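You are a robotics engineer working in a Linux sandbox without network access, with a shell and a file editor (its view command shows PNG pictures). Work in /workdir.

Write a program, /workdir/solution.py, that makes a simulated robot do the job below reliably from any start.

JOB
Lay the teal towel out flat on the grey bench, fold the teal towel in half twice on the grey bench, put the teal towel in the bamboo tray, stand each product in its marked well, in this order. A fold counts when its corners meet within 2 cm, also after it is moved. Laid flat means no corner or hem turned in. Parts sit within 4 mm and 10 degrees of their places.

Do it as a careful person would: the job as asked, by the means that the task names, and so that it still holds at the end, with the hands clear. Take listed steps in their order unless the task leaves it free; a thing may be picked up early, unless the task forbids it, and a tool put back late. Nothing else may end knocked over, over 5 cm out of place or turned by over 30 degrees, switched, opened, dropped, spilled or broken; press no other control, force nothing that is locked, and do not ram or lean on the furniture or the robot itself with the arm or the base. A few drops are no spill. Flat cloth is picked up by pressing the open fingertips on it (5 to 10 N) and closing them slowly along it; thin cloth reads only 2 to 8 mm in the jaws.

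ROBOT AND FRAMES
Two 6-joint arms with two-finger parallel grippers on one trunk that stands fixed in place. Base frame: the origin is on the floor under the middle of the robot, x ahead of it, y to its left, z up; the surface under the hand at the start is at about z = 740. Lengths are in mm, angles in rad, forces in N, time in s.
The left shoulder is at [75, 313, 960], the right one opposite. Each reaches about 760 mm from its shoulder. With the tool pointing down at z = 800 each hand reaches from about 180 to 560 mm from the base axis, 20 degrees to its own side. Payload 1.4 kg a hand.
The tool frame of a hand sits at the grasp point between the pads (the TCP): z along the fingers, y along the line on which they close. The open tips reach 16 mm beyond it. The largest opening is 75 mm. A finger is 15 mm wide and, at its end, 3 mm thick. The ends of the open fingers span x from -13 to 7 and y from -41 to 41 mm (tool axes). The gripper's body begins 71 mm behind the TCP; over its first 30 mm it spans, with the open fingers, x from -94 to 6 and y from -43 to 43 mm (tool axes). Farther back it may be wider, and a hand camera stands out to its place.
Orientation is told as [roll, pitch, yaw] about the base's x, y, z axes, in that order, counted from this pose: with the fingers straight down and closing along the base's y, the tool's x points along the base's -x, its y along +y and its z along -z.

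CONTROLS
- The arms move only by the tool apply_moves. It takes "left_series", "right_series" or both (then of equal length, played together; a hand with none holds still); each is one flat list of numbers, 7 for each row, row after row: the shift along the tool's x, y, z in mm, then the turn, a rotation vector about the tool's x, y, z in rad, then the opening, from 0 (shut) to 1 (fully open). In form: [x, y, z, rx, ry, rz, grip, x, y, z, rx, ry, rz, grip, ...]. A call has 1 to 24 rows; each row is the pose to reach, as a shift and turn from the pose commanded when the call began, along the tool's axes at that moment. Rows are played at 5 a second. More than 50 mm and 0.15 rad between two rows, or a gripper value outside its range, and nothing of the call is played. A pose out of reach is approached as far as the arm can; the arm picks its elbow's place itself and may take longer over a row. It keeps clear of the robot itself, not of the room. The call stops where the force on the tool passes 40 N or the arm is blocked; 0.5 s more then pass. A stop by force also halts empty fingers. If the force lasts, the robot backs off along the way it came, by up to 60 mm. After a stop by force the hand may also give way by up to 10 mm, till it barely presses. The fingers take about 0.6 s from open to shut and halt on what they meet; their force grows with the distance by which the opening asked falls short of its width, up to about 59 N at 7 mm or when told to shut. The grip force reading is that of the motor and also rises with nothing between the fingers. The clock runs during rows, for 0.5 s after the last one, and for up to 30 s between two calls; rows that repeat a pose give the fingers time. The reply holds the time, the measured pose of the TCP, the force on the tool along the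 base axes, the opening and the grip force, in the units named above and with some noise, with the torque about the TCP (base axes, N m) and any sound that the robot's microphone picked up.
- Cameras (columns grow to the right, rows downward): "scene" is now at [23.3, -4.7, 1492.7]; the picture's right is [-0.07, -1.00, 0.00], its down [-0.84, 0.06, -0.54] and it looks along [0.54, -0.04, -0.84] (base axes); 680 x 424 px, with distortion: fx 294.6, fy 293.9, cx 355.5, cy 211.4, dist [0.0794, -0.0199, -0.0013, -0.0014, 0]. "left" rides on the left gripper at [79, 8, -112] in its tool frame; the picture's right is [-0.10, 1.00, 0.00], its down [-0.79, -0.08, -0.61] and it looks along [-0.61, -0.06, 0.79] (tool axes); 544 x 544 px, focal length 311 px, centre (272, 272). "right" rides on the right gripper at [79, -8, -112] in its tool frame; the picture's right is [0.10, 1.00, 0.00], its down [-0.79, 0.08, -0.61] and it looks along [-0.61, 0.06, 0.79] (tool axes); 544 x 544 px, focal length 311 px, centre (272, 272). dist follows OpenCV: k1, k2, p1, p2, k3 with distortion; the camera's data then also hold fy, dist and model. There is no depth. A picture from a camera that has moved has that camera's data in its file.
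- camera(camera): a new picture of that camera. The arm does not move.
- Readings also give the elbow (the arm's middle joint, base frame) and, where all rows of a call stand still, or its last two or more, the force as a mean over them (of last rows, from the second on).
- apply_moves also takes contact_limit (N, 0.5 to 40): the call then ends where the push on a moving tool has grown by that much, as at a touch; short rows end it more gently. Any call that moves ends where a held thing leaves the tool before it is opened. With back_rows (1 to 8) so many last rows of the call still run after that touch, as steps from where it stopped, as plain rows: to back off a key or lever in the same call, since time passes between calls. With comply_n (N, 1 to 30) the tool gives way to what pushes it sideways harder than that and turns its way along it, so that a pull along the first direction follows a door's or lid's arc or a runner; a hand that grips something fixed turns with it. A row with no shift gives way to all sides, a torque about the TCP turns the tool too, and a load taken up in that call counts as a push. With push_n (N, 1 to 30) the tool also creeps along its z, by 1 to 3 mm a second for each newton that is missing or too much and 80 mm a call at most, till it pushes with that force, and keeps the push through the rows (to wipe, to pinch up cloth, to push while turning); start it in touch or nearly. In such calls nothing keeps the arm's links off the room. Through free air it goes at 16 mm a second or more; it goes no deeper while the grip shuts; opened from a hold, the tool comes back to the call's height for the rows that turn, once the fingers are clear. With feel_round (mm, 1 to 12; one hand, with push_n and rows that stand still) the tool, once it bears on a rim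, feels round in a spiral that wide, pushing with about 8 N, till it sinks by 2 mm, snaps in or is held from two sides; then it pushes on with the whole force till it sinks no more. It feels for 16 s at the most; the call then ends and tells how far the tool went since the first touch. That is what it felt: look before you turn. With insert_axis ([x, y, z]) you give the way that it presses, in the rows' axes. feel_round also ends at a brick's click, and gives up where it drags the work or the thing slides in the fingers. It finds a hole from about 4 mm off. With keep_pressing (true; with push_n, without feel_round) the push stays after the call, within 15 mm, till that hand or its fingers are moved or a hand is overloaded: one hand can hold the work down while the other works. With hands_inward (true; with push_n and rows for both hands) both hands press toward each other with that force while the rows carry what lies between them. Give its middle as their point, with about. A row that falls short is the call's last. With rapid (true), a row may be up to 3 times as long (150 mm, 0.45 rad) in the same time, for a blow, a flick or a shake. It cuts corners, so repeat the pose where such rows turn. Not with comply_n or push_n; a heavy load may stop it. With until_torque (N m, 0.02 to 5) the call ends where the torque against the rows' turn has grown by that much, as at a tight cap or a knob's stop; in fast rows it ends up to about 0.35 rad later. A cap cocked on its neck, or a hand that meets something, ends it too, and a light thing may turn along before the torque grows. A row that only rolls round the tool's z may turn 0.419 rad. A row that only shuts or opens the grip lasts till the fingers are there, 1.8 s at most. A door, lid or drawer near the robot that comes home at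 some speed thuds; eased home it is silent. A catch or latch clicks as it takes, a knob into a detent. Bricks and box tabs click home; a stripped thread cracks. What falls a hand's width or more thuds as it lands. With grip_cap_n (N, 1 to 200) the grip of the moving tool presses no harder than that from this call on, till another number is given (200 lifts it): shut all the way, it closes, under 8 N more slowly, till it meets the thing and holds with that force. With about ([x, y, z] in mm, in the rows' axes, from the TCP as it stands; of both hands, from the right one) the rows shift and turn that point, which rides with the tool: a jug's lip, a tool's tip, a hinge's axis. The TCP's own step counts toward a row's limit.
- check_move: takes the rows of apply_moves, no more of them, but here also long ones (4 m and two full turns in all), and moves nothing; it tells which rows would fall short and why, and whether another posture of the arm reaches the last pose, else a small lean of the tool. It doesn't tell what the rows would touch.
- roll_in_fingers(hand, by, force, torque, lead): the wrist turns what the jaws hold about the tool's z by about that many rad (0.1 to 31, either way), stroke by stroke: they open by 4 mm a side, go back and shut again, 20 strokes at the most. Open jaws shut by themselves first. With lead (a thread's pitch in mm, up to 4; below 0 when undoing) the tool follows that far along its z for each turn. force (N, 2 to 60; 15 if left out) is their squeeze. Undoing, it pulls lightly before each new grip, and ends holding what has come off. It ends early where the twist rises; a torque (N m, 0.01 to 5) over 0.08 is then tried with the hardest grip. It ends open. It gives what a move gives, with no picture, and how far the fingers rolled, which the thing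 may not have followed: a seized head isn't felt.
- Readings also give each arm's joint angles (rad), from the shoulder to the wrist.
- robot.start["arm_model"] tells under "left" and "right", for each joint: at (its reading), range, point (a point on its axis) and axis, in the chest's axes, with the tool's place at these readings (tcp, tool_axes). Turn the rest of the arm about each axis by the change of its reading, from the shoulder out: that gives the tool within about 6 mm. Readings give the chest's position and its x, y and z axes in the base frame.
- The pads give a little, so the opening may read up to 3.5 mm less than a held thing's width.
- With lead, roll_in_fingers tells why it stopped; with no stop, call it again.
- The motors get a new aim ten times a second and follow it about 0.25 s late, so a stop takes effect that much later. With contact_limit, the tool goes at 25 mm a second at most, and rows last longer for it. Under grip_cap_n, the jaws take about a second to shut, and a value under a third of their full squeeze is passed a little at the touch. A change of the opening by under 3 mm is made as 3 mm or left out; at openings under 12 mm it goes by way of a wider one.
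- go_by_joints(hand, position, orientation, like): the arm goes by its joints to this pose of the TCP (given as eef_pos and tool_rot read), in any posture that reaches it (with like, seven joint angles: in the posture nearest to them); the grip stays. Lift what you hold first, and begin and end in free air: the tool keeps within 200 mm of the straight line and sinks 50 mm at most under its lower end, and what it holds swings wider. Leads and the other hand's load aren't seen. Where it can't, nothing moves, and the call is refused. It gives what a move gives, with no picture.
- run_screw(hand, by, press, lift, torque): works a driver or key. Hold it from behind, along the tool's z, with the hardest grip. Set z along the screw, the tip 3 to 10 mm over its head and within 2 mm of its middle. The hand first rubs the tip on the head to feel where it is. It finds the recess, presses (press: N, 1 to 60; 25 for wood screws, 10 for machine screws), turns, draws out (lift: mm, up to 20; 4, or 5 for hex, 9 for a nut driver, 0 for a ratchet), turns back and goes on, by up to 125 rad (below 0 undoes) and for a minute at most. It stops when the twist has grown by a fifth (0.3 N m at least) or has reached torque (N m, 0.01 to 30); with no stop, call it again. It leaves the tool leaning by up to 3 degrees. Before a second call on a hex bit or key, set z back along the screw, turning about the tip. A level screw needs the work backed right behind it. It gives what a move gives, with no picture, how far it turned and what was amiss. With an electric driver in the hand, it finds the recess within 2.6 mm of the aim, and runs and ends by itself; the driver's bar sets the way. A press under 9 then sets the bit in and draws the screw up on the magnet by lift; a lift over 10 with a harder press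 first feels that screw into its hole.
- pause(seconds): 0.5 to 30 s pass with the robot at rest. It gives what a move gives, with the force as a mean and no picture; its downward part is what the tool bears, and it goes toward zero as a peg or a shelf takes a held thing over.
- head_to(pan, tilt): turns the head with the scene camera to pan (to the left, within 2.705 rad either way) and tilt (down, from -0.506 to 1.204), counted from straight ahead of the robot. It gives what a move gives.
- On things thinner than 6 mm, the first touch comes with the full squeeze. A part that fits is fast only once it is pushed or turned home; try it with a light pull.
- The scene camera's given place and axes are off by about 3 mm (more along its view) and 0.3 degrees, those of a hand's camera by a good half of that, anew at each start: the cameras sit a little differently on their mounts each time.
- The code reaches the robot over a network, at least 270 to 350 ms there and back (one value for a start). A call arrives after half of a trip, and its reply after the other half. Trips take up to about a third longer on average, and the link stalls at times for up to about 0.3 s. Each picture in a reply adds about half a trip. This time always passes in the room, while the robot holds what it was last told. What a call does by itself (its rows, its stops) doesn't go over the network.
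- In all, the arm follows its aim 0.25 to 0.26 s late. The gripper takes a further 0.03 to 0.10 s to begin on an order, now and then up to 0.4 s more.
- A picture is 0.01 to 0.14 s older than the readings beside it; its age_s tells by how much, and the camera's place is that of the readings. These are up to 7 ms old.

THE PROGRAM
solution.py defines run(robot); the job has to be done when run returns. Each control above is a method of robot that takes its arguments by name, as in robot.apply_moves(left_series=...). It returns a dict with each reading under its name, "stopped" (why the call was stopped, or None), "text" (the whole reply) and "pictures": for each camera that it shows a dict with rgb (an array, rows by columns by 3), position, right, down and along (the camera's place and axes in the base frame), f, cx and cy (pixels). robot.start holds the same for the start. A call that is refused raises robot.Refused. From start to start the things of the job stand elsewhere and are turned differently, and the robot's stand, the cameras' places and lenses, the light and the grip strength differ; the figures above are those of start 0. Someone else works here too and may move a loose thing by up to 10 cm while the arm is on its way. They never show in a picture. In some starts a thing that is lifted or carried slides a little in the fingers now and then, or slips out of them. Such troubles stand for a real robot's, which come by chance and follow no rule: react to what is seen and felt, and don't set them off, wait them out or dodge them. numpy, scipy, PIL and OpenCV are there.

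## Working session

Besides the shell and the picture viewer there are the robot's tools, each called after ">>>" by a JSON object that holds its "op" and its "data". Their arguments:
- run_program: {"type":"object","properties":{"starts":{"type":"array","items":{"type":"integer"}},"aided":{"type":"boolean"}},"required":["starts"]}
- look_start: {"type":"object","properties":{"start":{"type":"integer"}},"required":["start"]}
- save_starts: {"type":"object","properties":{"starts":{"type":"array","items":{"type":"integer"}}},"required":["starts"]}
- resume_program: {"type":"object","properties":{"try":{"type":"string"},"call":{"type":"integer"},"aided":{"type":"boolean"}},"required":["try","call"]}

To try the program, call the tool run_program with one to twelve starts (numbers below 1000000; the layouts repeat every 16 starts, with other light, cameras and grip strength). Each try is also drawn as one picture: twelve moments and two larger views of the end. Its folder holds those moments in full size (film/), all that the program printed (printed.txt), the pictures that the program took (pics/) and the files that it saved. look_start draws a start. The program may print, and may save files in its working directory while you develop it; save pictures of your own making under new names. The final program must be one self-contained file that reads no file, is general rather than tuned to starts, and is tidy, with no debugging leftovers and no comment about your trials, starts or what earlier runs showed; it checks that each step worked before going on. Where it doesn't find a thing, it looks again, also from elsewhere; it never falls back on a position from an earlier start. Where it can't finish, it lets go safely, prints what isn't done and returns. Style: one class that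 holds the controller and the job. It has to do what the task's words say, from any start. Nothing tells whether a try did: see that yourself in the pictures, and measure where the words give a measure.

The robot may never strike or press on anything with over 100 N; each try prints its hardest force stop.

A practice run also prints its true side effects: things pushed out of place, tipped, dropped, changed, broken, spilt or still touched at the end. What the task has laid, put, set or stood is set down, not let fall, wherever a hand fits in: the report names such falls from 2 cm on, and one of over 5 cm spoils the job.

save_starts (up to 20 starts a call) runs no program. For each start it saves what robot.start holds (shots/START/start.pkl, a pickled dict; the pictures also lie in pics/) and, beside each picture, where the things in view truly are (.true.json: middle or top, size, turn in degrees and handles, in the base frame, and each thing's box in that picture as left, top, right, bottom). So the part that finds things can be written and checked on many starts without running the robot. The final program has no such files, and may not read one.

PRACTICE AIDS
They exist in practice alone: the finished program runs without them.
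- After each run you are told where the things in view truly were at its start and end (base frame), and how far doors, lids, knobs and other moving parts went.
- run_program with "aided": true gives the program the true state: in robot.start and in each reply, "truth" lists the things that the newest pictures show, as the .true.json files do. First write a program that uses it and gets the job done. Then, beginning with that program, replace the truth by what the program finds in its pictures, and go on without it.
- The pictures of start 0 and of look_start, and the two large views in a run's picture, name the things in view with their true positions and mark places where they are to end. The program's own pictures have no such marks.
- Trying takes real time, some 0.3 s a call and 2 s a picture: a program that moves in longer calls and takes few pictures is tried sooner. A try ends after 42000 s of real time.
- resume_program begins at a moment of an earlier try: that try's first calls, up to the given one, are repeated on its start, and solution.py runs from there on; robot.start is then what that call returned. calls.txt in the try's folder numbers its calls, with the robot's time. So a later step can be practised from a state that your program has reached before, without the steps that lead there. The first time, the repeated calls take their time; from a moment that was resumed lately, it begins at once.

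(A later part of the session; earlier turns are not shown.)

View /workdir/tmp/a.png

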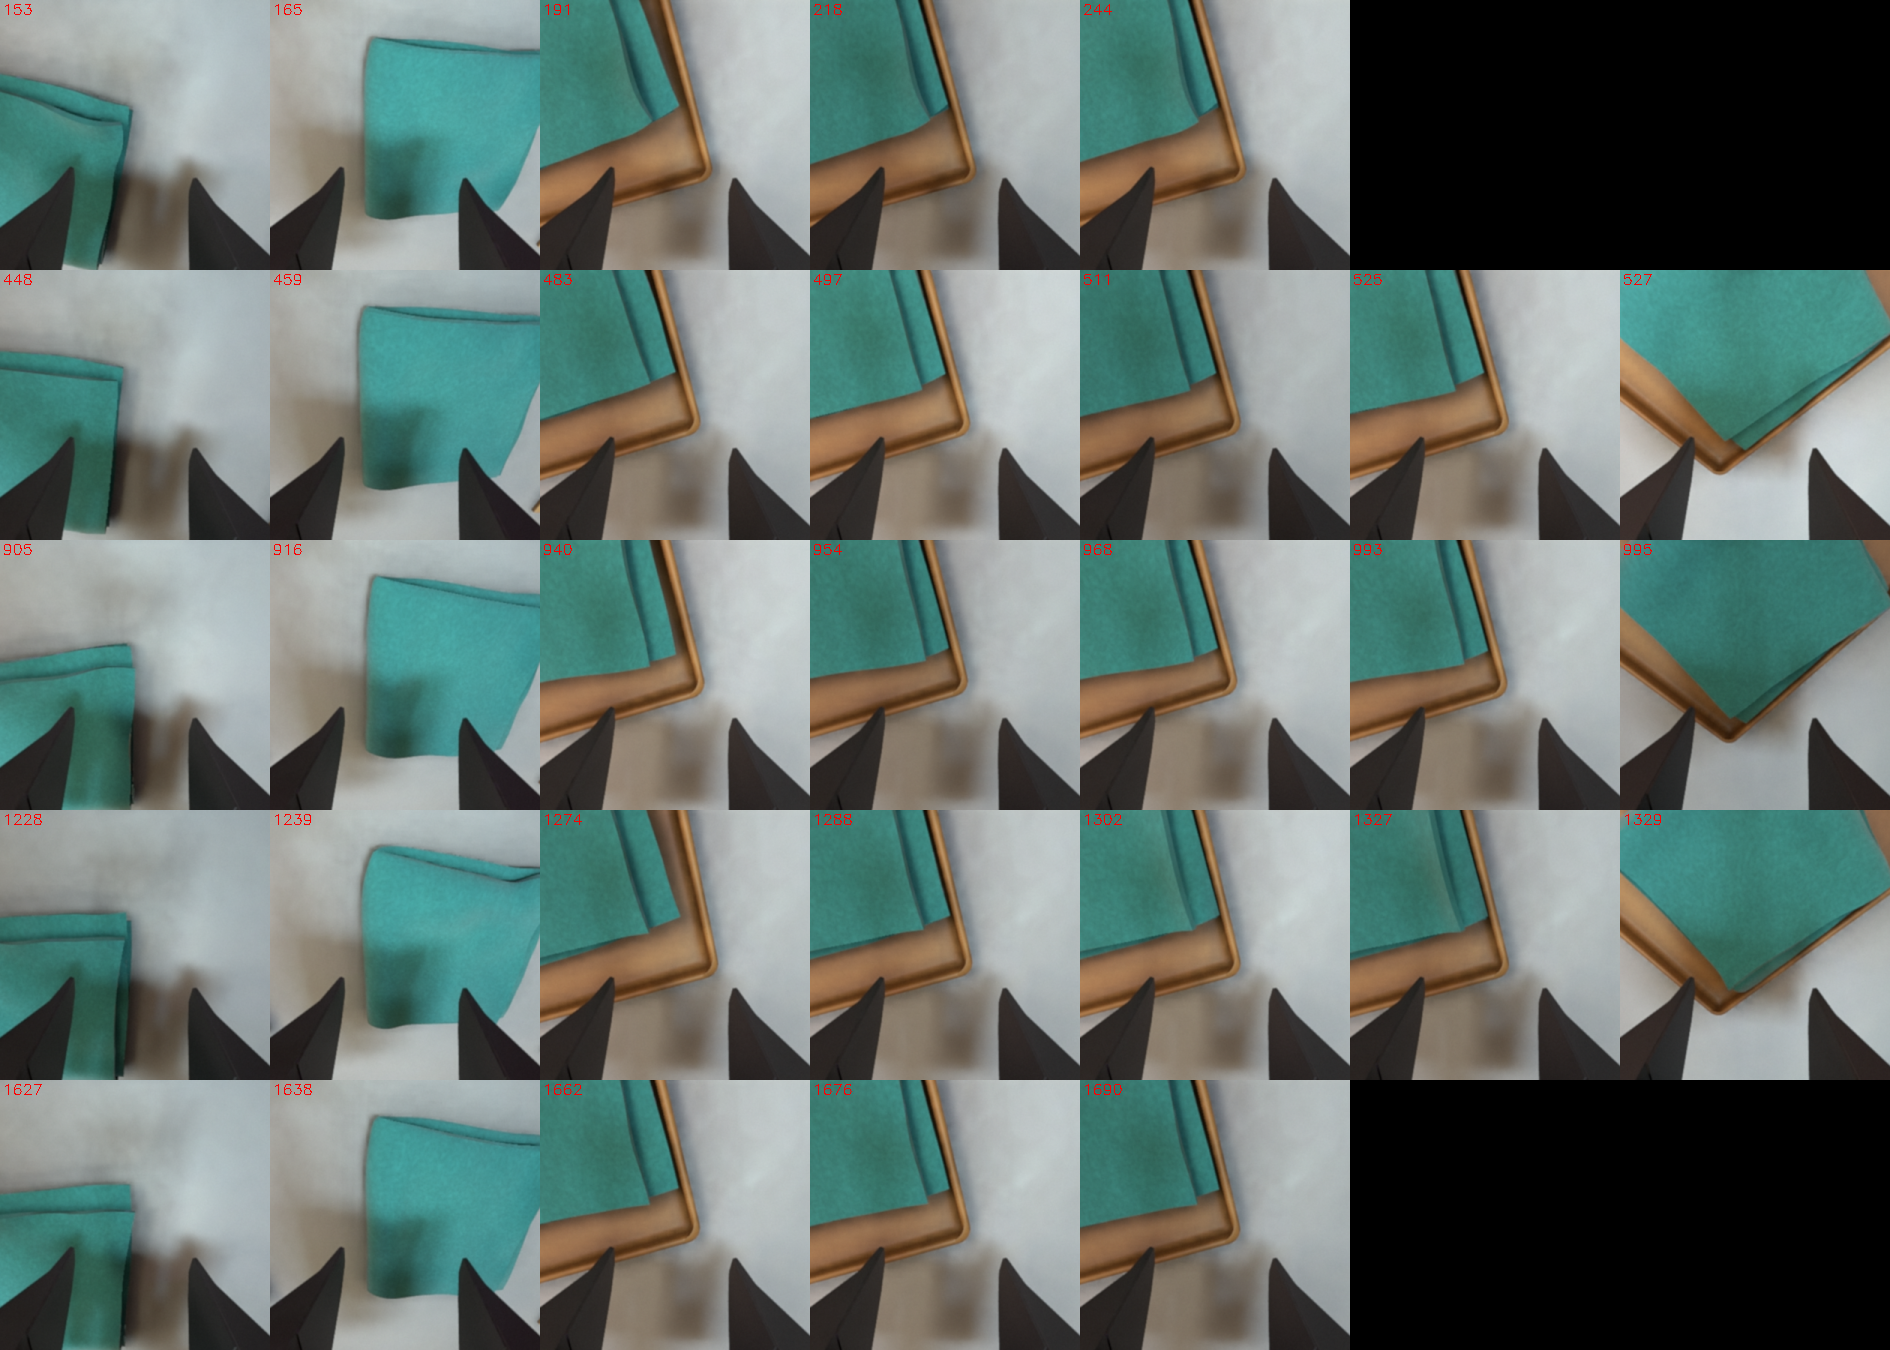

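>>> {"op": "run_program", "data": {"starts": [337,338,339,340,341,342,343,344,345,346,347,348]}}

```text
start 337: the program ran to its end; ended at 656 s after 288 calls; force stops 0; side effects: none; picture: runs/113_start337/film.png
truly, at the start (base frame, mm): teal towel middle [404.0, 1.0, 758.0], its own corners [[280.0, -23.0, 743.0], [403.0, -98.0, 743.0], [526.0, -28.0, 743.0], [370.0, 110.0, 743.0]], 35% lying open; grey bench top [600.0, -55.0, 740.0], turned -90.0 degrees; facial tray top [405.0, -368.0, 745.0], turned -71.0 degrees; facial caddy middle [634.0, 233.0, 750.0], turned 106.0 degrees; small cleanser bottle middle [462.0, 247.0, 792.0], turned -90.0 degrees; small toner bottle middle [463.0, 179.0, 788.0], turned -90.0 degrees; small serum bottle middle [461.0, 315.0, 781.0], turned -90.0 degrees; small mask jar middle [395.0, 178.0, 769.0], turned -90.0 degrees; small cream jar middle [393.0, 314.0, 768.0], turned -90.0 degrees; small eye gel vial middle [394.0, 246.0, 776.0], turned -90.0 degrees; goods board middle [428.0, 247.0, 744.0], turned -90.0 degrees; bamboo tray middle [405.0, -368.0, 751.0], turned -71.0 degrees
truly, at the end (base frame, mm): teal towel middle [392.0, -338.0, 757.0], its own corners [[429.0, -249.0, 749.0], [432.0, -241.0, 754.0], [431.0, -241.0, 760.0], [435.0, -249.0, 776.0]], 27% lying open; grey bench top [600.0, -55.0, 740.0], turned -90.0 degrees; facial tray top [405.0, -368.0, 745.0], turned -71.0 degrees; facial caddy middle [634.0, 233.0, 750.0], turned 106.0 degrees; small cleanser bottle middle [615.0, 160.0, 790.0], turned -76.0 degrees; small toner bottle middle [598.0, 223.0, 786.0], turned -161.0 degrees; small serum bottle middle [578.0, 283.0, 779.0], turned -94.0 degrees; small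 mask jar middle [675.0, 179.0, 767.0], turned -81.0 degrees; small cream jar middle [658.0, 239.0, 766.0], turned -138.0 degrees; small eye gel vial middle [640.0, 302.0, 774.0], turned -81.0 degrees; bamboo tray middle [405.0, -368.0, 751.0], turned -71.0 degrees; goods board middle [428.0, 247.0, 744.0], turned -90.0 degrees
Done.

start 338: the program ran to its end; ended at 1059 s after 425 calls; force stops 0; side effects: none; picture: runs/113_start338/film.png
truly, at the start (base frame, mm): teal towel middle [404.0, 1.0, 758.0], its own corners [[280.0, -23.0, 743.0], [403.0, -98.0, 743.0], [526.0, -28.0, 743.0], [370.0, 110.0, 743.0]], 35% lying open; grey bench top [600.0, -55.0, 740.0], turned -90.0 degrees; facial tray top [350.0, -352.0, 745.0], turned -75.0 degrees; facial caddy middle [654.0, 155.0, 750.0], turned 75.0 degrees; small cleanser bottle middle [466.0, 233.0, 792.0], turned -92.0 degrees; small toner bottle middle [464.0, 165.0, 788.0], turned -92.0 degrees; small serum bottle middle [467.0, 301.0, 781.0], turned -92.0 degrees; small mask jar middle [396.0, 167.0, 769.0], turned -92.0 degrees; small cream jar middle [399.0, 303.0, 768.0], turned -92.0 degrees; small eye gel vial middle [398.0, 235.0, 776.0], turned -92.0 degrees; bamboo tray middle [350.0, -352.0, 751.0], turned -75.0 degrees; goods board middle [432.0, 234.0, 744.0], turned -92.0 degrees
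truly, at the end (base frame, mm): teal towel middle [329.0, -315.0, 757.0], its own corners [[377.0, -231.0, 750.0], [372.0, -227.0, 755.0], [380.0, -225.0, 762.0], [383.0, -237.0, 776.0]], 26% lying open; grey bench top [600.0, -55.0, 740.0], turned -90.0 degrees; facial tray top [348.0, -349.0, 745.0], turned -75.0 degrees; facial caddy middle [654.0, 155.0, 750.0], turned 75.0 degrees; small cleanser bottle middle [602.0, 103.0, 790.0], turned -63.0 degrees; small toner bottle middle [619.0, 164.0, 786.0], turned -147.0 degrees; small serum bottle middle [635.0, 226.0, 779.0], turned -19.0 degrees; small mask jar middle [661.0, 87.0, 767.0], turned -70.0 degrees; small cream jar middle [678.0, 147.0, 766.0], turned -87.0 degrees; small eye gel vial middle [695.0, 211.0, 774.0], turned -90.0 degrees; bamboo tray middle [348.0, -349.0, 751.0], turned -75.0 degrees; goods board middle [432.0, 234.0, 744.0], turned -92.0 degrees
Stopped: not in its well: mask
Not done: stand the products in their wells

start 339: the program ran to its end; ended at 717 s after 308 calls; force stops 0; side effects: none; picture: runs/113_start339/film.png
truly, at the start (base frame, mm): teal towel middle [404.0, 1.0, 758.0], its own corners [[280.0, -23.0, 743.0], [403.0, -98.0, 743.0], [526.0, -28.0, 743.0], [370.0, 110.0, 743.0]], 35% lying open; grey bench top [600.0, -55.0, 740.0], turned -90.0 degrees; facial tray top [434.0, -433.0, 745.0], turned -121.0 degrees; facial caddy middle [640.0, 126.0, 750.0], turned -130.0 degrees; small cleanser bottle middle [474.0, 276.0, 792.0], turned -84.0 degrees; small toner bottle middle [482.0, 208.0, 788.0], turned -84.0 degrees; small serum bottle middle [467.0, 344.0, 781.0], turned -84.0 degrees; small mask jar middle [414.0, 201.0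, 769.0], turned -84.0 degrees; small cream jar middle [399.0, 336.0, 768.0], turned -84.0 degrees; small eye gel vial middle [407.0, 268.0, 776.0], turned -84.0 degrees; goods board middle [441.0, 272.0, 744.0], turned -84.0 degrees
truly, at the end (base frame, mm): teal towel middle [450.0, -399.0, 758.0], its own corners [[543.0, -368.0, 750.0], [539.0, -367.0, 755.0], [542.0, -367.0, 761.0], [538.0, -371.0, 782.0]], 26% lying open; grey bench top [600.0, -55.0, 740.0], turned -90.0 degrees; facial tray top [434.0, -433.0, 745.0], turned -121.0 degrees; facial caddy middle [640.0, 126.0, 750.0], turned -130.0 degrees; small cleanser bottle middle [709.0, 150.0, 790.0], turned -94.0 degrees; small toner bottle middle [669.0, 102.0, 786.0], turned -70.0 degrees; small serum bottle middle [629.0, 51.0, 779.0], turned -94.0 degrees; small mask jar middle [662.0, 192.0, 767.0], turned -78.0 degrees; small cream jar middle [623.0, 142.0, 766.0], turned -66.0 degrees; small eye gel vial middle [581.0, 91.0, 774.0], turned -100.0 degrees; bamboo tray middle [434.0, -433.0, 751.0], turned -121.0 degrees; goods board middle [441.0, 272.0, 744.0], turned -84.0 degrees
Done.

start 340: the program ran to its end; ended at 693 s after 302 calls; force stops 0; side effects: none; picture: runs/113_start340/film.png
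truly, at the start (base frame, mm): teal towel middle [404.0, 1.0, 758.0], its own corners [[280.0, -23.0, 743.0], [403.0, -98.0, 743.0], [526.0, -28.0, 743.0], [370.0, 110.0, 743.0]], 35% lying open; grey bench top [600.0, -55.0, 740.0], turned -90.0 degrees; facial caddy middle [647.0, 181.0, 750.0], turned 169.0 degrees; small cleanser bottle middle [468.0, 219.0, 792.0], turned -97.0 degrees; small toner bottle middle [460.0, 152.0, 788.0], turned -97.0 degrees; small serum bottle middle [477.0, 287.0, 781.0], turned -97.0 degrees; small mask jar middle [392.0, 160.0, 769.0], turned -97.0 degrees; small cream jar middle [409.0, 295.0, 768.0], turned -97.0 degrees; small eye gel vial middle [401.0, 228.0, 776.0], turned -97.0 degrees; goods board middle [435.0, 223.0, 744.0], turned -97.0 degrees; bamboo tray middle [365.0, -434.0, 751.0], turned -77.0 degrees
truly, at the end (base frame, mm): teal towel middle [353.0, -399.0, 758.0], its own corners [[401.0, -321.0, 748.0], [400.0, -312.0, 754.0], [407.0, -310.0, 759.0], [408.0, -314.0, 768.0]], 26% lying open; grey bench top [600.0, -55.0, 740.0], turned -90.0 degrees; facial tray top [365.0, -434.0, 745.0], turned -77.0 degrees; facial caddy middle [646.0, 181.0, 750.0], turned 169.0 degrees; small cleanser bottle middle [704.0, 132.0, 790.0], turned -117.0 degrees; small toner bottle middle [641.0, 144.0, 786.0], turned -132.0 degrees; small serum bottle middle [578.0, 154.0, 779.0], turned -112.0 degrees; small mask jar middle [715.0, 193.0, 767.0], turned -102.0 degrees; small cream jar middle [652.0, 203.0, 766.0], turned -105.0 degrees; small eye gel vial middle [589.0, 216.0, 774.0], turned -113.0 degrees; bamboo tray middle [365.0, -434.0, 751.0], turned -77.0 degrees; goods board middle [435.0, 224.0, 744.0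], turned -97.0 degrees
Done.

start 341: the program ran to its end; ended at 831 s after 350 calls; force stops 0; side effects: none; picture: runs/113_start341/film.png
truly, at the start (base frame, mm): teal towel middle [404.0, 1.0, 758.0], its own corners [[280.0, -23.0, 743.0], [403.0, -98.0, 743.0], [526.0, -28.0, 743.0], [370.0, 110.0, 743.0]], 35% lying open; grey bench top [600.0, -55.0, 740.0], turned -90.0 degrees; facial tray top [400.0, -438.0, 745.0], turned -100.0 degrees; facial caddy middle [677.0, 196.0, 750.0], turned 147.0 degrees; small cleanser bottle middle [485.0, 214.0, 792.0], turned -98.0 degrees; small toner bottle middle [476.0, 147.0, 788.0], turned -98.0 degrees; small serum bottle middle [495.0, 282.0, 781.0], turned -98.0 degrees; small mask jar middle [408.0, 157.0, 769.0], turned -98.0 degrees; small cream jar middle [427.0, 291.0, 768.0], turned -98.0 degrees; small eye gel vial middle [418.0, 224.0, 776.0], turned -98.0 degrees; bamboo tray middle [400.0, -438.0, 751.0], turned -100.0 degrees; goods board middle [452.0, 219.0, 744.0], turned -98.0 degrees
truly, at the end (base frame, mm): teal towel middle [409.0, -393.0, 758.0], its own corners [[490.0, -337.0, 753.0], [488.0, -338.0, 748.0], [488.0, -345.0, 786.0], [491.0, -334.0, 757.0]], 25% lying open; grey bench top [600.0, -55.0, 740.0], turned -90.0 degrees; facial tray top [401.0, -432.0, 745.0], turned -100.0 degrees; facial caddy middle [677.0, 196.0, 750.0], turned 147.0 degrees; small cleanser bottle middle [709.0, 127.0, 790.0], turned -81.0 degrees; small toner bottle middle [656.0, 165.0, 786.0], turned -131.0 degrees; small serum bottle middle [604.0, 198.0, 779.0], turned -107.0 degrees; small mask jar middle [745.0, 180.0, 767.0], turned -105.0 degrees; small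 cream jar middle [691.0, 215.0, 766.0], turned -105.0 degrees; small eye gel vial middle [638.0, 252.0, 774.0], turned -91.0 degrees; bamboo tray middle [401.0, -432.0, 751.0], turned -100.0 degrees; goods board middle [452.0, 219.0, 744.0], turned -98.0 degrees
Done.

start 342: the program ran to its end; ended at 720 s after 312 calls; force stops 0; side effects: none; picture: runs/113_start342/film.png
truly, at the start (base frame, mm): teal towel middle [404.0, 1.0, 758.0], its own corners [[280.0, -23.0, 743.0], [403.0, -98.0, 743.0], [526.0, -28.0, 743.0], [370.0, 110.0, 743.0]], 35% lying open; grey bench top [600.0, -55.0, 740.0], turned -90.0 degrees; facial tray top [407.0, -380.0, 745.0], turned -73.0 degrees; facial caddy middle [656.0, 152.0, 750.0], turned 155.0 degrees; small cleanser bottle middle [472.0, 240.0, 792.0], turned -99.0 degrees; small toner bottle middle [461.0, 173.0, 788.0], turned -99.0 degrees; small serum bottle middle [482.0, 307.0, 781.0], turned -99.0 degrees; small mask jar middle [394.0, 183.0, 769.0], turned -99.0 degrees; small cream jar middle [415.0, 318.0, 768.0], turned -99.0 degrees; small eye gel vial middle [405.0, 250.0, 776.0], turned -99.0 degrees; goods board middle [438.0, 245.0, 744.0], turned -99.0 degrees; bamboo tray middle [407.0, -380.0, 751.0], turned -73.0 degrees
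truly, at the end (base frame, mm): teal towel middle [391.0, -343.0, 759.0], its own corners [[443.0, -279.0, 751.0], [440.0, -274.0, 748.0], [445.0, -251.0, 759.0], [433.0, -246.0, 772.0]], 26% lying open; grey bench top [600.0, -55.0, 740.0], turned -90.0 degrees; facial tray top [407.0, -380.0, 745.0], turned -73.0 degrees; facial caddy middle [656.0, 152.0, 750.0], turned 155.0 degrees; small cleanser bottle middle [698.0, 90.0, 790.0], turned -89.0 degrees; small toner bottle middle [641.0, 118.0, 786.0], turned -116.0 degrees; small serum bottle middle [582.0, 143.0, 779.0], turned -116.0 degrees; small mask jar middle [725.0, 147.0, 767.0], turned -114.0 degrees; small cream jar middle [667.0, 174.0, 766.0], turned -113.0 degrees; small eye gel vial middle [609.0, 201.0, 774.0], turned -101.0 degrees; bamboo tray middle [407.0, -380.0, 751.0], turned -73.0 degrees; goods board middle [438.0, 245.0, 744.0], turned -99.0 degrees
Done.

start 343: the program ran to its end; ended at 602 s after 275 calls; force stops 0; side effects: none; picture: runs/113_start343/film.png
truly, at the start (base frame, mm): teal towel middle [404.0, 1.0, 758.0], its own corners [[280.0, -23.0, 743.0], [403.0, -98.0, 743.0], [526.0, -28.0, 743.0], [370.0, 110.0, 743.0]], 35% lying open; grey bench top [600.0, -55.0, 740.0], turned -90.0 degrees; facial tray top [343.0, -437.0, 745.0], turned -107.0 degrees; facial caddy middle [676.0, 226.0, 750.0], turned -130.0 degrees; small cleanser bottle middle [477.0, 212.0, 792.0], turned -97.0 degrees; small toner bottle middle [470.0, 144.0, 788.0], turned -97.0 degrees; small serum bottle middle [494.0, 355.0, 773.0], turned -131.0 degrees; small mask jar middle [402.0, 152.0, 769.0], turned -97.0 degrees; small cream jar middle [418.0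, 287.0, 768.0], turned -97.0 degrees; small eye gel vial middle [410.0, 219.0, 776.0], turned -97.0 degrees; bamboo tray middle [343.0, -437.0, 751.0], turned -107.0 degrees; goods board middle [444.0, 216.0, 744.0], turned -97.0 degrees
truly, at the end (base frame, mm): teal towel middle [348.0, -410.0, 757.0], its own corners [[426.0, -347.0, 748.0], [429.0, -346.0, 754.0], [428.0, -346.0, 760.0], [426.0, -357.0, 779.0]], 26% lying open; grey bench top [600.0, -55.0, 740.0], turned -90.0 degrees; facial tray top [343.0, -437.0, 745.0], turned -107.0 degrees; facial caddy middle [677.0, 227.0, 750.0], turned -130.0 degrees; small cleanser bottle middle [749.0, 252.0, 790.0], turned -89.0 degrees; small toner bottle middle [707.0, 203.0, 786.0], turned -105.0 degrees; small serum bottle middle [666.0, 152.0, 779.0], turned -131.0 degrees; small mask jar middle [701.0, 292.0, 767.0], turned -95.0 degrees; small cream jar middle [660.0, 242.0, 766.0], turned -60.0 degrees; small eye gel vial middle [619.0, 193.0, 774.0], turned -114.0 degrees; bamboo tray middle [343.0, -437.0, 751.0], turned -107.0 degrees; goods board middle [444.0, 216.0, 744.0], turned -96.0 degrees
Done.

start 344: the program ran to its end; ended at 627 s after 269 calls; force stops 0; side effects: none; picture: runs/113_start344/film.png
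truly, at the start (base frame, mm): teal towel middle [404.0, 1.0, 758.0], its own corners [[280.0, -23.0, 743.0], [403.0, -98.0, 743.0], [526.0, -28.0, 743.0], [370.0, 110.0, 743.0]], 35% lying open; grey bench top [600.0, -55.0, 740.0], turned -90.0 degrees; facial tray top [355.0, -404.0, 745.0], turned -66.0 degrees; facial caddy middle [671.0, 267.0, 750.0], turned -168.0 degrees; small cleanser bottle middle [465.0, 250.0, 792.0], turned -95.0 degrees; small toner bottle middle [459.0, 182.0, 788.0], turned -95.0 degrees; small serum bottle middle [471.0, 318.0, 781.0], turned -95.0 degrees; small mask jar middle [391.0, 188.0, 769.0], turned -95.0 degrees; small cream jar middle [403.0, 324.0, 768.0], turned -95.0 degrees; small eye gel vial middle [397.0, 256.0, 776.0], turned -95.0 degrees; goods board middle [431.0, 253.0, 744.0], turned -95.0 degrees; bamboo tray middle [355.0, -404.0, 751.0], turned -66.0 degrees
truly, at the end (base frame, mm): teal towel middle [330.0, -377.0, 759.0], its own corners [[364.0, -295.0, 748.0], [369.0, -285.0, 756.0], [372.0, -275.0, 757.0], [365.0, -285.0, 783.0]], 27% lying open; grey bench top [600.0, -55.0, 740.0], turned -90.0 degrees; facial tray top [355.0, -404.0, 745.0], turned -66.0 degrees; facial caddy middle [671.0, 267.0, 750.0], turned -168.0 degrees; small cleanser bottle middle [742.0, 244.0, 790.0], turned -92.0 degrees; small toner bottle middle [679.0, 231.0, 786.0], turned -104.0 degrees; small serum bottle middle [618.0, 215.0, 779.0], turned -87.0 degrees; small mask jar middle [728.0, 304.0, 767.0], turned -114.0 degrees; small cream jar middle [666.0, 289.0, 766.0], turned -100.0 degrees; small eye gel vial middle [604.0, 278.0, 774.0], turned -89.0 degrees; bamboo tray middle [355.0, -404.0, 751.0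], turned -66.0 degrees; goods board middle [431.0, 253.0, 744.0], turned -95.0 degrees
Done.

start 345: the program ran to its end; ended at 3563 s after 1411 calls; force stops 0; side effects: none; picture: runs/113_start345/film.png
truly, at the start (base frame, mm): teal towel middle [404.0, -49.0, 758.0], its own corners [[280.0, -73.0, 743.0], [403.0, -148.0, 743.0], [526.0, -78.0, 743.0], [370.0, 60.0, 743.0]], 35% lying open; grey bench top [600.0, -105.0, 740.0], turned -90.0 degrees; facial tray top [383.0, -418.0, 745.0], turned -87.0 degrees; facial caddy middle [637.0, 105.0, 750.0], turned -6.0 degrees; small cleanser bottle middle [482.0, 204.0, 792.0], turned -89.0 degrees; small toner bottle middle [483.0, 136.0, 788.0], turned -89.0 degrees; small serum bottle middle [480.0, 272.0, 781.0], turned -89.0 degrees; small mask jar middle [415.0, 135.0, 769.0], turned -89.0 degrees; small cream jar middle [412.0, 271.0, 768.0], turned -89.0 degrees; small eye gel vial middle [414.0, 203.0, 776.0], turned -89.0 degrees; goods board middle [448.0, 204.0, 744.0], turned -89.0 degrees; bamboo tray middle [383.0, -418.0, 751.0], turned -87.0 degrees
truly, at the end (base frame, mm): teal towel middle [383.0, -380.0, 757.0], its own corners [[447.0, -300.0, 748.0], [443.0, -297.0, 752.0], [448.0, -296.0, 757.0], [451.0, -306.0, 769.0]], 27% lying open; grey bench top [600.0, -105.0, 740.0], turned -90.0 degrees; facial tray top [383.0, -410.0, 745.0], turned -88.0 degrees; facial caddy middle [637.0, 105.0, 750.0], turned -6.0 degrees; small cleanser bottle middle [578.0, 148.0, 790.0], turned -72.0 degrees; small toner bottle middle [643.0, 143.0, 786.0], turned -104.0 degrees; small serum bottle middle [706.0, 134.0, 779.0], turned -99.0 degrees; small mask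 jar middle [572.0, 88.0, 767.0], turned -84.0 degrees; small cream jar middle [636.0, 80.0, 766.0], turned -84.0 degrees; small eye gel vial middle [699.0, 75.0, 774.0], turned -113.0 degrees; bamboo tray middle [383.0, -410.0, 751.0], turned -88.0 degrees; goods board middle [448.0, 204.0, 744.0], turned -89.0 degrees
Done.

start 346: the program ran to its end; ended at 737 s after 320 calls; force stops 0; side effects: none; picture: runs/113_start346/film.png
truly, at the start (base frame, mm): teal towel middle [404.0, 1.0, 758.0], its own corners [[280.0, -23.0, 743.0], [403.0, -98.0, 743.0], [526.0, -28.0, 743.0], [370.0, 110.0, 743.0]], 35% lying open; grey bench top [600.0, -55.0, 740.0], turned -90.0 degrees; facial tray top [419.0, -454.0, 745.0], turned -70.0 degrees; facial caddy middle [663.0, 121.0, 750.0], turned -77.0 degrees; small cleanser bottle middle [473.0, 244.0, 792.0], turned -85.0 degrees; small toner bottle middle [478.0, 176.0, 788.0], turned -85.0 degrees; small serum bottle middle [452.0, 385.0, 752.0], turned -176.0 degrees; small mask jar middle [410.0, 171.0, 769.0], turned -85.0 degrees; small cream jar middle [399.0, 306.0, 768.0], turned -85.0 degrees; small eye gel vial middle [405.0, 238.0, 776.0], turned -85.0 degrees; goods board middle [439.0, 241.0, 744.0], turned -85.0 degrees
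truly, at the end (base frame, mm): teal towel middle [411.0, -417.0, 758.0], its own corners [[444.0, -327.0, 748.0], [447.0, -326.0, 754.0], [460.0, -321.0, 760.0], [454.0, -336.0, 775.0]], 27% lying open; grey bench top [600.0, -55.0, 740.0], turned -90.0 degrees; facial tray top [419.0, -454.0, 745.0], turned -70.0 degrees; facial caddy middle [663.0, 121.0, 750.0], turned -77.0 degrees; small cleanser bottle middle [687.0, 192.0, 790.0], turned -109.0 degrees; small toner bottle middle [701.0, 130.0, 786.0], turned -123.0 degrees; small serum bottle middle [716.0, 67.0, 779.0], turned 25.0 degrees; small mask jar middle [626.0, 178.0, 767.0], turned -134.0 degrees; small cream jar middle [641.0, 114.0, 766.0], turned -85.0 degrees; small eye gel vial middle [655.0, 52.0, 774.0], turned -117.0 degrees; bamboo tray middle [419.0, -454.0, 751.0], turned -70.0 degrees; goods board middle [439.0, 241.0, 744.0], turned -85.0 degrees
Done.

start 347: the program ran to its end; ended at 1183 s after 514 calls; force stops 0; side effects: none; picture: runs/113_start347/film.png
truly, at the start (base frame, mm): teal towel middle [404.0, 1.0, 758.0], its own corners [[280.0, -23.0, 743.0], [403.0, -98.0, 743.0], [526.0, -28.0, 743.0], [370.0, 110.0, 743.0]], 35% lying open; grey bench top [600.0, -55.0, 740.0], turned -90.0 degrees; facial tray top [324.0, -349.0, 745.0], turned -85.0 degrees; facial caddy middle [637.0, 150.0, 750.0], turned 8.0 degrees; small cleanser bottle middle [469.0, 241.0, 792.0], turned -84.0 degrees; small toner bottle middle [476.0, 174.0, 788.0], turned -84.0 degrees; small serum bottle middle [453.0, 383.0, 752.0], turned -172.0 degrees; small mask jar middle [408.0, 167.0, 769.0], turned -84.0 degrees; small cream jar middle [394.0, 302.0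, 768.0], turned -84.0 degrees; small eye gel vial middle [401.0, 235.0, 776.0], turned -84.0 degrees; goods board middle [435.0, 238.0, 744.0], turned -84.0 degrees; bamboo tray middle [324.0, -349.0, 751.0], turned -85.0 degrees
truly, at the end (base frame, mm): teal towel middle [326.0, -303.0, 758.0], its own corners [[394.0, -228.0, 753.0], [390.0, -224.0, 756.0], [400.0, -233.0, 778.0], [390.0, -225.0, 749.0]], 27% lying open; grey bench top [600.0, -55.0, 740.0], turned -90.0 degrees; facial tray top [324.0, -342.0, 745.0], turned -85.0 degrees; facial caddy middle [637.0, 150.0, 750.0], turned 8.0 degrees; small cleanser bottle middle [568.0, 177.0, 790.0], turned -109.0 degrees; small toner bottle middle [633.0, 188.0, 786.0], turned -79.0 degrees; small serum bottle middle [695.0, 195.0, 779.0], turned -1.0 degrees; small mask jar middle [578.0, 117.0, 767.0], turned -80.0 degrees; small cream jar middle [641.0, 126.0, 766.0], turned -82.0 degrees; small eye gel vial middle [705.0, 136.0, 774.0], turned -128.0 degrees; bamboo tray middle [324.0, -342.0, 751.0], turned -85.0 degrees; goods board middle [435.0, 238.0, 744.0], turned -84.0 degrees
Done.

start 348: the program ran to its end; ended at 597 s after 265 calls; force stops 0; side effects: none; picture: runs/113_start348/film.png
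truly, at the start (base frame, mm): teal towel middle [404.0, -49.0, 758.0], its own corners [[280.0, -73.0, 743.0], [403.0, -148.0, 743.0], [526.0, -78.0, 743.0], [370.0, 60.0, 743.0]], 35% lying open; grey bench top [600.0, -105.0, 740.0], turned -90.0 degrees; facial tray top [448.0, -420.0, 745.0], turned -120.0 degrees; facial caddy middle [647.0, 178.0, 750.0], turned 140.0 degrees; small cleanser bottle middle [469.0, 192.0, 792.0], turned -101.0 degrees; small toner bottle middle [456.0, 125.0, 788.0], turned -101.0 degrees; small serum bottle middle [482.0, 258.0, 781.0], turned -101.0 degrees; small mask jar middle [390.0, 137.0, 769.0], turned -101.0 degrees; small cream jar middle [415.0, 271.0, 768.0], turned -101.0 degrees; small eye gel vial middle [402.0, 204.0, 776.0], turned -101.0 degrees; goods board middle [436.0, 198.0, 744.0], turned -101.0 degrees
truly, at the end (base frame, mm): teal towel middle [464.0, -392.0, 758.0], its own corners [[561.0, -360.0, 752.0], [559.0, -356.0, 757.0], [550.0, -351.0, 762.0], [554.0, -362.0, 763.0]], 26% lying open; grey bench top [600.0, -105.0, 740.0], turned -90.0 degrees; facial tray top [448.0, -420.0, 745.0], turned -120.0 degrees; facial caddy middle [647.0, 178.0, 750.0], turned 140.0 degrees; small cleanser bottle middle [672.0, 107.0, 790.0], turned -83.0 degrees; small toner bottle middle [624.0, 149.0, 786.0], turned -132.0 degrees; small serum bottle middle [573.0, 190.0, 779.0], turned -88.0 degrees; small mask jar middle [712.0, 157.0, 767.0], turned -107.0 degrees; small cream jar middle [663.0, 196.0, 766.0], turned -106.0 degrees; small eye gel vial middle [614.0, 238.0, 774.0], turned -152.0 degrees; bamboo tray middle [448.0, -420.0, 751.0], turned -120.0 degrees; goods board middle [436.0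, 198.0, 744.0], turned -101.0 degrees
Done.
```

```bash
cd /workdir && cat src/d_towel.py && cat > tmp/al.py <<'E'
import cv2,numpy as np,glob,sys,os
d=sys.argv[1]; lo,hi=int(sys.argv[2]),int(sys.argv[3]); W=int(os.environ.get('W',6)); S=int(os.environ.get('S',320))
fs=sorted(glob.glob('runs/%s/pics/*.png'%d),key=lambda f:int(f.split('/')[-1].split('_')[0]))
ims=[]
for f in fs:
    n=int(f.split('/')[-1].split('_')[0])
    if lo<=n<=hi:
        im=cv2.imread(f); im=im[140:360,320:540] if 'scene' in f else im[0:400,72:472]
        im=cv2.resize(im,(S,S),interpolation=cv2.INTER_CUBIC); cv2.putText(im,f.split('/')[-1][:-4],(2,14),0,0.5,(0,0,255),1); ims.append(im)
print(len(ims))
while len(ims)%W: ims.append(ims[0]*0)
cv2.imwrite('tmp/a.png',np.vstack([np.hstack(ims[i:i+W]) for i in range(0,len(ims),W)]))
E
ls runs/113_start342/pics | grep png | sort -n | tr '\n' ' '; echo; ls runs/113_start344/pics | grep png | sort -n | tr '\n' ' '
```

```text
    # -------------------------------------------------------------- seeing the towel

    def towel_outline(self, view, z=CLOTH - 1, folded=False):
        """The towel's outline at height z, anticlockwise in steps of 1 mm, and which of it is in plain view."""
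        light = cv2.GaussianBlur(view["rgb"], (0, 0), 0.7) ** 2
        grid = ground(160, 900, -680, 520, z, 1.0)
        pixels = project(view, grid)
        red, green, blue = np.moveaxis(sample(light, pixels), -1, 0)
        clear = sample(view["clear"], pixels) > 0.99
        teal, sheen = ((green > ratio * red + 0.01) & (blue > 0.53 * green) & (blue < 1.4 * green) & clear
                       for ratio in (1.75, 1.2 if folded else 1.75))
        teal = cv2.morphologyEx(teal.astype("u1"), cv2.MORPH_OPEN, np.ones((3, 3)))
        teal = cv2.morphologyEx(teal, cv2.MORPH_CLOSE, np.ones((41, 41))) & sheen  # cloth seen aslant looks pale
        outlines = cv2.findContours(teal, cv2.RETR_EXTERNAL, cv2.CHAIN_APPROX_NONE)[0]
        if not outlines or max(map(cv2.contourArea, outlines)) < 400:
            return None, None
        cells = max(outlines, key=cv2.contourArea)[::-1, 0]
        plain = cv2.erode(clear.astype("u1"), np.ones((7, 7)))[cells[:, 1], cells[:, 0]]
        points = gaussian_filter1d(grid[cells[:, 1], cells[:, 0]], 1.5, axis=0, mode="wrap")
        run = np.r_[0, np.linalg.norm(np.diff(points, axis=0), axis=1).cumsum()]
        steps = np.arange(0, run[-1])
        return np.array([np.interp(steps, run, column) for column in points.T]).T, np.interp(steps, run, plain) > 0.5

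    def towel_corners(self, view, z=CLOTH - 1, folded=False):
        """The outline's corners as (point, inward bearing, merit), the most like a free corner of the towel first."""
        outline, plain = self.towel_outline(view, z, folded)
        if outline is None:
            return []
        ahead, behind = (unit(np.roll(outline, n, 0) - outline) for n in (-18, 18))
        bend = np.degrees(np.arctan2(np.cross(ahead, behind)[:, 2], (ahead * behind).sum(1))) % 360
        corners = []
        for i in np.flatnonzero((bend == minimum_filter1d(bend, 25, mode="wrap")) & (bend < 140)):
            sides, lengths = [], []
            for way in (1, -1):
                index = (i + way * np.arange(5, 70)) % len(outline)
                seen = outline[index[:np.r_[plain[index], False].argmin()]]
                if len(seen) >= 10:
                    middle = seen[:20].mean(0)
                    along = np.linalg.svd(seen[:20] - middle)[2][0]
                    along *= np.sign(along @ (middle - outline[i]))
                    sides.append((middle, along))
                    lengths.append(np.r_[abs(np.cross(along, seen - middle)[:, 2]) < 3, False].argmin())
            if len(sides) == 2:
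                (a, u), (b, v) = sides
                angle = (bearing(v) - bearing(u)) % 360
                point = a + u * np.cross(b - a, v)[2] / np.cross(u, v)[2] if 30 < angle < 150 else outline[i]
                blunt = np.linalg.norm(outline - point, axis=1).min()
                merit = min(lengths) / 2 - 0.7 * max(0, abs(angle - 90) - 8) - 5 * max(0, blunt - 3)
                corners.append((point if blunt < 8 else outline[i], bearing(u) + angle / 2, merit))
        return sorted(corners, key=lambda corner: -corner[2])

    def towel_quad(self, view, layers=1):
        """The outline's four outermost points (near right, far right, far left, near left), the lengths of the
        sides that start at them, and the outline's share of the open towel's area."""
        outline, _ = self.towel_outline(view, BENCH + 4 * min(layers, 3))
        if outline is None:
            raise Unfinished("the towel isn't to be seen")
        angle = squared(cv2.minAreaRect(outline[:, :2].astype("f4"))[2])
        quad = np.array([outline[(outline @ heading(angle + a)).argmax()] for a in (-135, -45, 45, 135)])
        sides = np.linalg.norm(quad - np.roll(quad, -1, 0), axis=1)
        return quad, sides, cv2.contourArea(outline[:, :2].astype("f4")) / TOWEL ** 2

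    def towel_end(self, view, near, outward, across, height):
        """Where the towel's side, seen from beside it, ends in the outward direction; None if not near the point.
        The end is measured in a plane that faces the camera, so that its height matters little."""
        outline, plain = self.towel_outline(view, BENCH + 2, True)
        if outline is None:
            return None
        axes, origin = np.array([outward, across, UP]), at_height(near, BENCH)
        points, eye = (outline - origin) @ axes.T, axes @ (view["eye"] - origin)
        end = 0
        for window in (70, 32):
            side = points[abs(points[:, 0] - end + window) < window / 2, 1].min(initial=99)
            sight = np.array([0, side - eye[1], height - eye[2]])
            profile = eye + (points - eye) * ((sight @ sight) / ((points - eye) @ sight))[:, None]
            reach = np.where(np.hypot(profile[:, 1] - side, profile[:, 2] - height) < 16, profile[:, 0], -999)
            end = reach.max()
        return near + end * outward + side * across if np.hypot(end, side) < 60 and plain[reach.argmax()] else None

    def layer_corners(self, view, quad, index):
        """The layers' corners at one corner of the folded towel, from a view straight down on it: the outline's
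        corners there and, last, the corner of the top layer. None if they aren't to be seen."""
        grid = ground(-100, 35, -100, 35, 0, 0.5)
        axes = corner_axes(quad, index)
        log = np.log(sample(view["rgb"], project(view, quad[index] + grid @ axes)) + 0.03)
        red, green, blue = np.moveaxis(cv2.GaussianBlur(log, (0, 0), 1.3), -1, 0)
        teal = (green - red > 0.12) & (green - blue < 0.4) & (green - blue > -0.25)
        teal = cv2.morphologyEx(teal.astype("u1"), cv2.MORPH_OPEN, np.ones((3, 3)))
        if not teal[60:130, 60:130].any():
            return None
        gx, gy = (cv2.Sobel(green - cv2.GaussianBlur(green, (0, 0), 3), -1, i, 1 - i) for i in (1, 0))
        lines = np.linalg.norm(cv2.GaussianBlur(np.dstack([gx * gx - gy * gy, 2 * gx * gy]), (0, 0), 2), axis=2)
        plain = cv2.distanceTransform(teal & (lines < 9 * np.median(lines[teal > 0])), cv2.DIST_L2, 5) > 8.5
        faces, pieces = (cv2.connectedComponents(mask.astype("u1"))[1] for mask in (plain, teal))
        top, whole = (grid[labels == np.bincount(labels[60:130, 60:130].ravel(), minlength=2)[1:].argmax() + 1]
                      for labels in (faces, pieces))
        if not len(top):
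            return None
        ends = np.array([whole[(whole @ heading(angle)).argmax()] for angle in range(-5, 96, 5)])
        around = quad[index] + (ends[1:-1, None] + [4 * heading(angle) for angle in range(0, 360, 45)]) @ axes
        sharp = ((np.linalg.norm(ends[2:] - ends[:-2], axis=1) < 4) & (ends[1:-1].min(1) > -50)
                 & (sample(view["clear"], project(view, around)) > 0.99).all(1))
        return quad[index] + np.r_[ends[1:-1][sharp], [top[(top @ heading(45)).argmax()] + (5.5, 3.5, 0)]] @ axes

    def flap_on_top(self, view, quad, index):
        """Whether edges show on the stack's top behind its loose corners, as where one of them is turned back."""
        pixels = project(view, quad[index] + ground(-125, -40, -125, -25, 0, 1) @ corner_axes(quad, index))
        green = np.log(sample(view["rgb"], pixels)[..., 1] + 0.03)
        clear = cv2.erode((sample(view["clear"], pixels) > 0.99).astype("u1"), np.ones((13, 13))) > 0
        return (abs(cv2.GaussianBlur(green, (0, 0), 1) - cv2.GaussianBlur(green, (0, 0), 3))[clear] > 0.05).sum() > 250
000_left.png 000_right.png 000_scene.png 002_scene.png 005_left.png 006_right.png 009_left.png 010_right.png 013_left.png 014_right.png 017_scene.png 018_scene.png 020_right.png 029_scene.png 031_left.png 047_scene.png 057_scene.png 060_left.png 061_right.png 074_scene.png 082_scene.png 084_right.png 085_left.png 094_left.png 095_right.png 097_left.png 098_right.png 100_left.png 101_right.png 106_scene.png 108_right.png 110_right.png 119_scene.png 121_right.png 122_left.png 132_left.png 141_left.png 142_right.png 144_left.png 145_right.png 147_left.png 148_right.png 153_scene.png 154_scene.png 156_right.png 164_scene.png 166_right.png 168_scene.png 175_scene.png 177_right.png 188_scene.png 200_scene.png 201_scene.png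 203_right.png 205_scene.png 207_left.png 209_left.png 211_left.png 213_left.png 216_left.png 218_left.png 220_left.png 224_left.png 230_left.png 232_left.png 241_left.png 244_left.png 250_left.png 252_left.png 262_left.png 266_left.png 270_left.png 272_left.png 283_left.png 286_left.png 290_left.png 292_left.png 303_left.png 306_left.png 310_left.png 314_left.png 324_left.png 329_left.png 334_left.png 336_left.png 346_scene.png 348_left.png 350_left.png 352_left.png 
000_left.png 000_right.png 000_scene.png 002_scene.png 005_left.png 006_right.png 009_left.png 010_right.png 013_left.png 014_right.png 017_scene.png 018_scene.png 020_right.png 029_scene.png 031_left.png 047_scene.png 056_scene.png 058_right.png 060_left.png 069_left.png 070_right.png 072_left.png 073_right.png 075_left.png 076_right.png 081_scene.png 083_right.png 086_right.png 094_scene.png 096_right.png 097_left.png 106_left.png 107_right.png 109_left.png 110_right.png 112_left.png 113_right.png 119_scene.png 120_scene.png 122_right.png 124_scene.png 132_scene.png 134_right.png 146_scene.png 158_scene.png 159_scene.png 161_right.png 163_scene.png 165_left.png 167_left.png 169_left.png 172_left.png 174_left.png 176_left.png 179_left.png 182_left.png 186_left.png 188_left.png 198_left.png 202_left.png 207_left.png 209_left.png 220_left.png 223_left.png 228_left.png 230_left.png 241_left.png 244_left.png 248_left.png 250_left.png 261_left.png 264_left.png 269_left.png 271_left.png 281_left.png 284_left.png 290_left.png 293_left.png 299_scene.png 301_left.png 303_left.png 305_left.png 
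```

```bash
cd /workdir && python3 tmp/al.py 113_start342 144 204 && cp tmp/a.png tmp/b.png && python3 tmp/al.py 113_start344 112 162 && python3 -c "
import cv2,numpy as np
cv2.imwrite('tmp/a.png',np.vstack([cv2.imread('tmp/b.png'),cv2.imread('tmp/a.png')]))"; cat src/g_place.py | tail -90
```

```text
16
12
        fits = [(self.products[name], 0.33)]
        for angle in (0, 0.12, -0.12, 0.25, -0.25):
            guess = in_base((p, turn(angle * R[:, 1]) @ R), held)
            pivot = np.r_[np.cross(R[:, 1], guess[:3] - p), np.cross(R[:, 1], guess[3:])]
            freedom = np.r_[np.c_[R.T * [[4], [1.5], [4]], np.zeros((3, 3))], [pivot * (0.05 if angle else 0.015)],
                            [np.r_[0, 0, 0, R[:, 1] * 0.03]]]
            pose, score = self.see_product(view, name, guess, freedom, (0, 20, 8), 0.005)
            fits.append((pose, score - 0.8 * np.linalg.norm(pose[3:] @ R - held[3:])))
        self.products[name], score = max(fits, key=lambda fit: fit[1])
        self.robot.p('HELD', in_tool((p, R), self.products[name]) - held, round(score, 2))
        return in_tool((p, R), self.products[name])

    def approach(self, name, held, aside):
        """Bring the held product to just above its well, by the camera. Gives its pose in the tool's frame and the
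        point that its foot is aimed at, or None for that if something has changed and it has to begin again."""
        for above in (20, 3):
            view = self.look("left")
            before, held = held, self.see_held(view, name, held)
            if not self.see_caddy(view):
                self.survey(["caddy"])
                return held, None
            if np.linalg.norm(held[3:] - before[3:]) > 0.06:
                return held, None
            if above == 3 and np.linalg.norm(held - before) < 3:
                held = (held + before) / 2
            foot = held[:3] - SHAPES[name][1] / 2 * held[3:]
            (p, R), (seen_p, seen_R) = self.pose("left"), view["tool"]
            well = at_height(self.seat(name), CADDY_TOP)
            self.robot.note(name, seen_p + seen_R @ foot - well, seen_R @ held[3:], held, 0, view["slack"])
            well += p + R @ foot - seen_p - seen_R @ foot + placed((0, 0, bearing(-R[:, 0])), (*aside, 0))
            if not self.lower(foot, well + above * UP, 0.6 if above == 3 else 2.5):
                return held, None
        return held, well

    def place(self, name, held):
        """Stand the held product in its well, or else set it down elsewhere. Tells whether it is in the well."""
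        for aside in NUDGES + (None,):
            pose, R, direct = self.destination(name, np.degrees(np.arctan2(-held[3], -held[5])), bool(aside))
            R = swing(R @ held[3:], pose[3:]) @ R
            if not direct:
                self.taken_at = pose[:3] - R @ held[:3], R
                break
            self.travel({"left": (pose[:3] - R @ held[:3] + 58 * UP, R)}, step=30)
            if not self.grips(name):
                break
            held, well = self.approach(name, held, aside)
            if well is not None:
                self.robot.note(name)
                self.shift(["left"], -20 * UP, step=3)
                depth = well[2] - underside(name, in_base(self.pose("left"), held))
                self.robot.p('DEPTH', depth)
                if depth > 8 and self.grips(name):
                    self.set_opening(["left"], 2 * SHAPES[name][0] + 18)
                    self.products[name] = self.seat(name)
                    self.stood.add(name)
                    return True
        self.set_down(self.taken_at)
        self.products[name] = in_base(self.taken_at, held)
        return False

    def stand(self, waiting):
        """Take one of the waiting products to its well. Gives its name, and whether all is still as it was seen."""
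        clear, name, spin, tilt = self.plan(waiting)
        if clear < TIGHT:
            table = overall(self.clearances(name, self.products[name], ANY_TILTS, list(self.products.items())))
            clear, tilt, spin = table.max(), ANY_TILTS[table.max(1).argmax()], SPINS[table.max(0).argmax()]
        self.robot.p('PLAN', name, clear, spin, tilt)
        if clear < TIGHT - 10:
            return name, False
        axis = self.products[name][3:]
        held = self.pick(name, spin, tilt)
        known = np.linalg.norm(self.products[name][3:] - axis) > 0.15 if held is None else self.place(name, held)
        self.shift(["left"], 70 * UP, step=15)
        self.robot.done(name, tilt, known)
        return name, known

    def stand_products(self):
        """Stand every product in its well."""
        tries, known = dict.fromkeys(SHAPES, 0), False
        while True:
            if not known or len(self.stood) == len(SHAPES):
                self.survey_products()
            missing = [name for name in SHAPES if name not in self.stood]
            if not missing:
                return
            if min(tries[name] for name in missing) >= 8:
                raise Unfinished("not in its well: " + ", ".join(missing))
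            name, known = self.stand([name for name in missing if tries[name] < min(map(tries.get, missing)) + 3])
            tries[name] += 1
```

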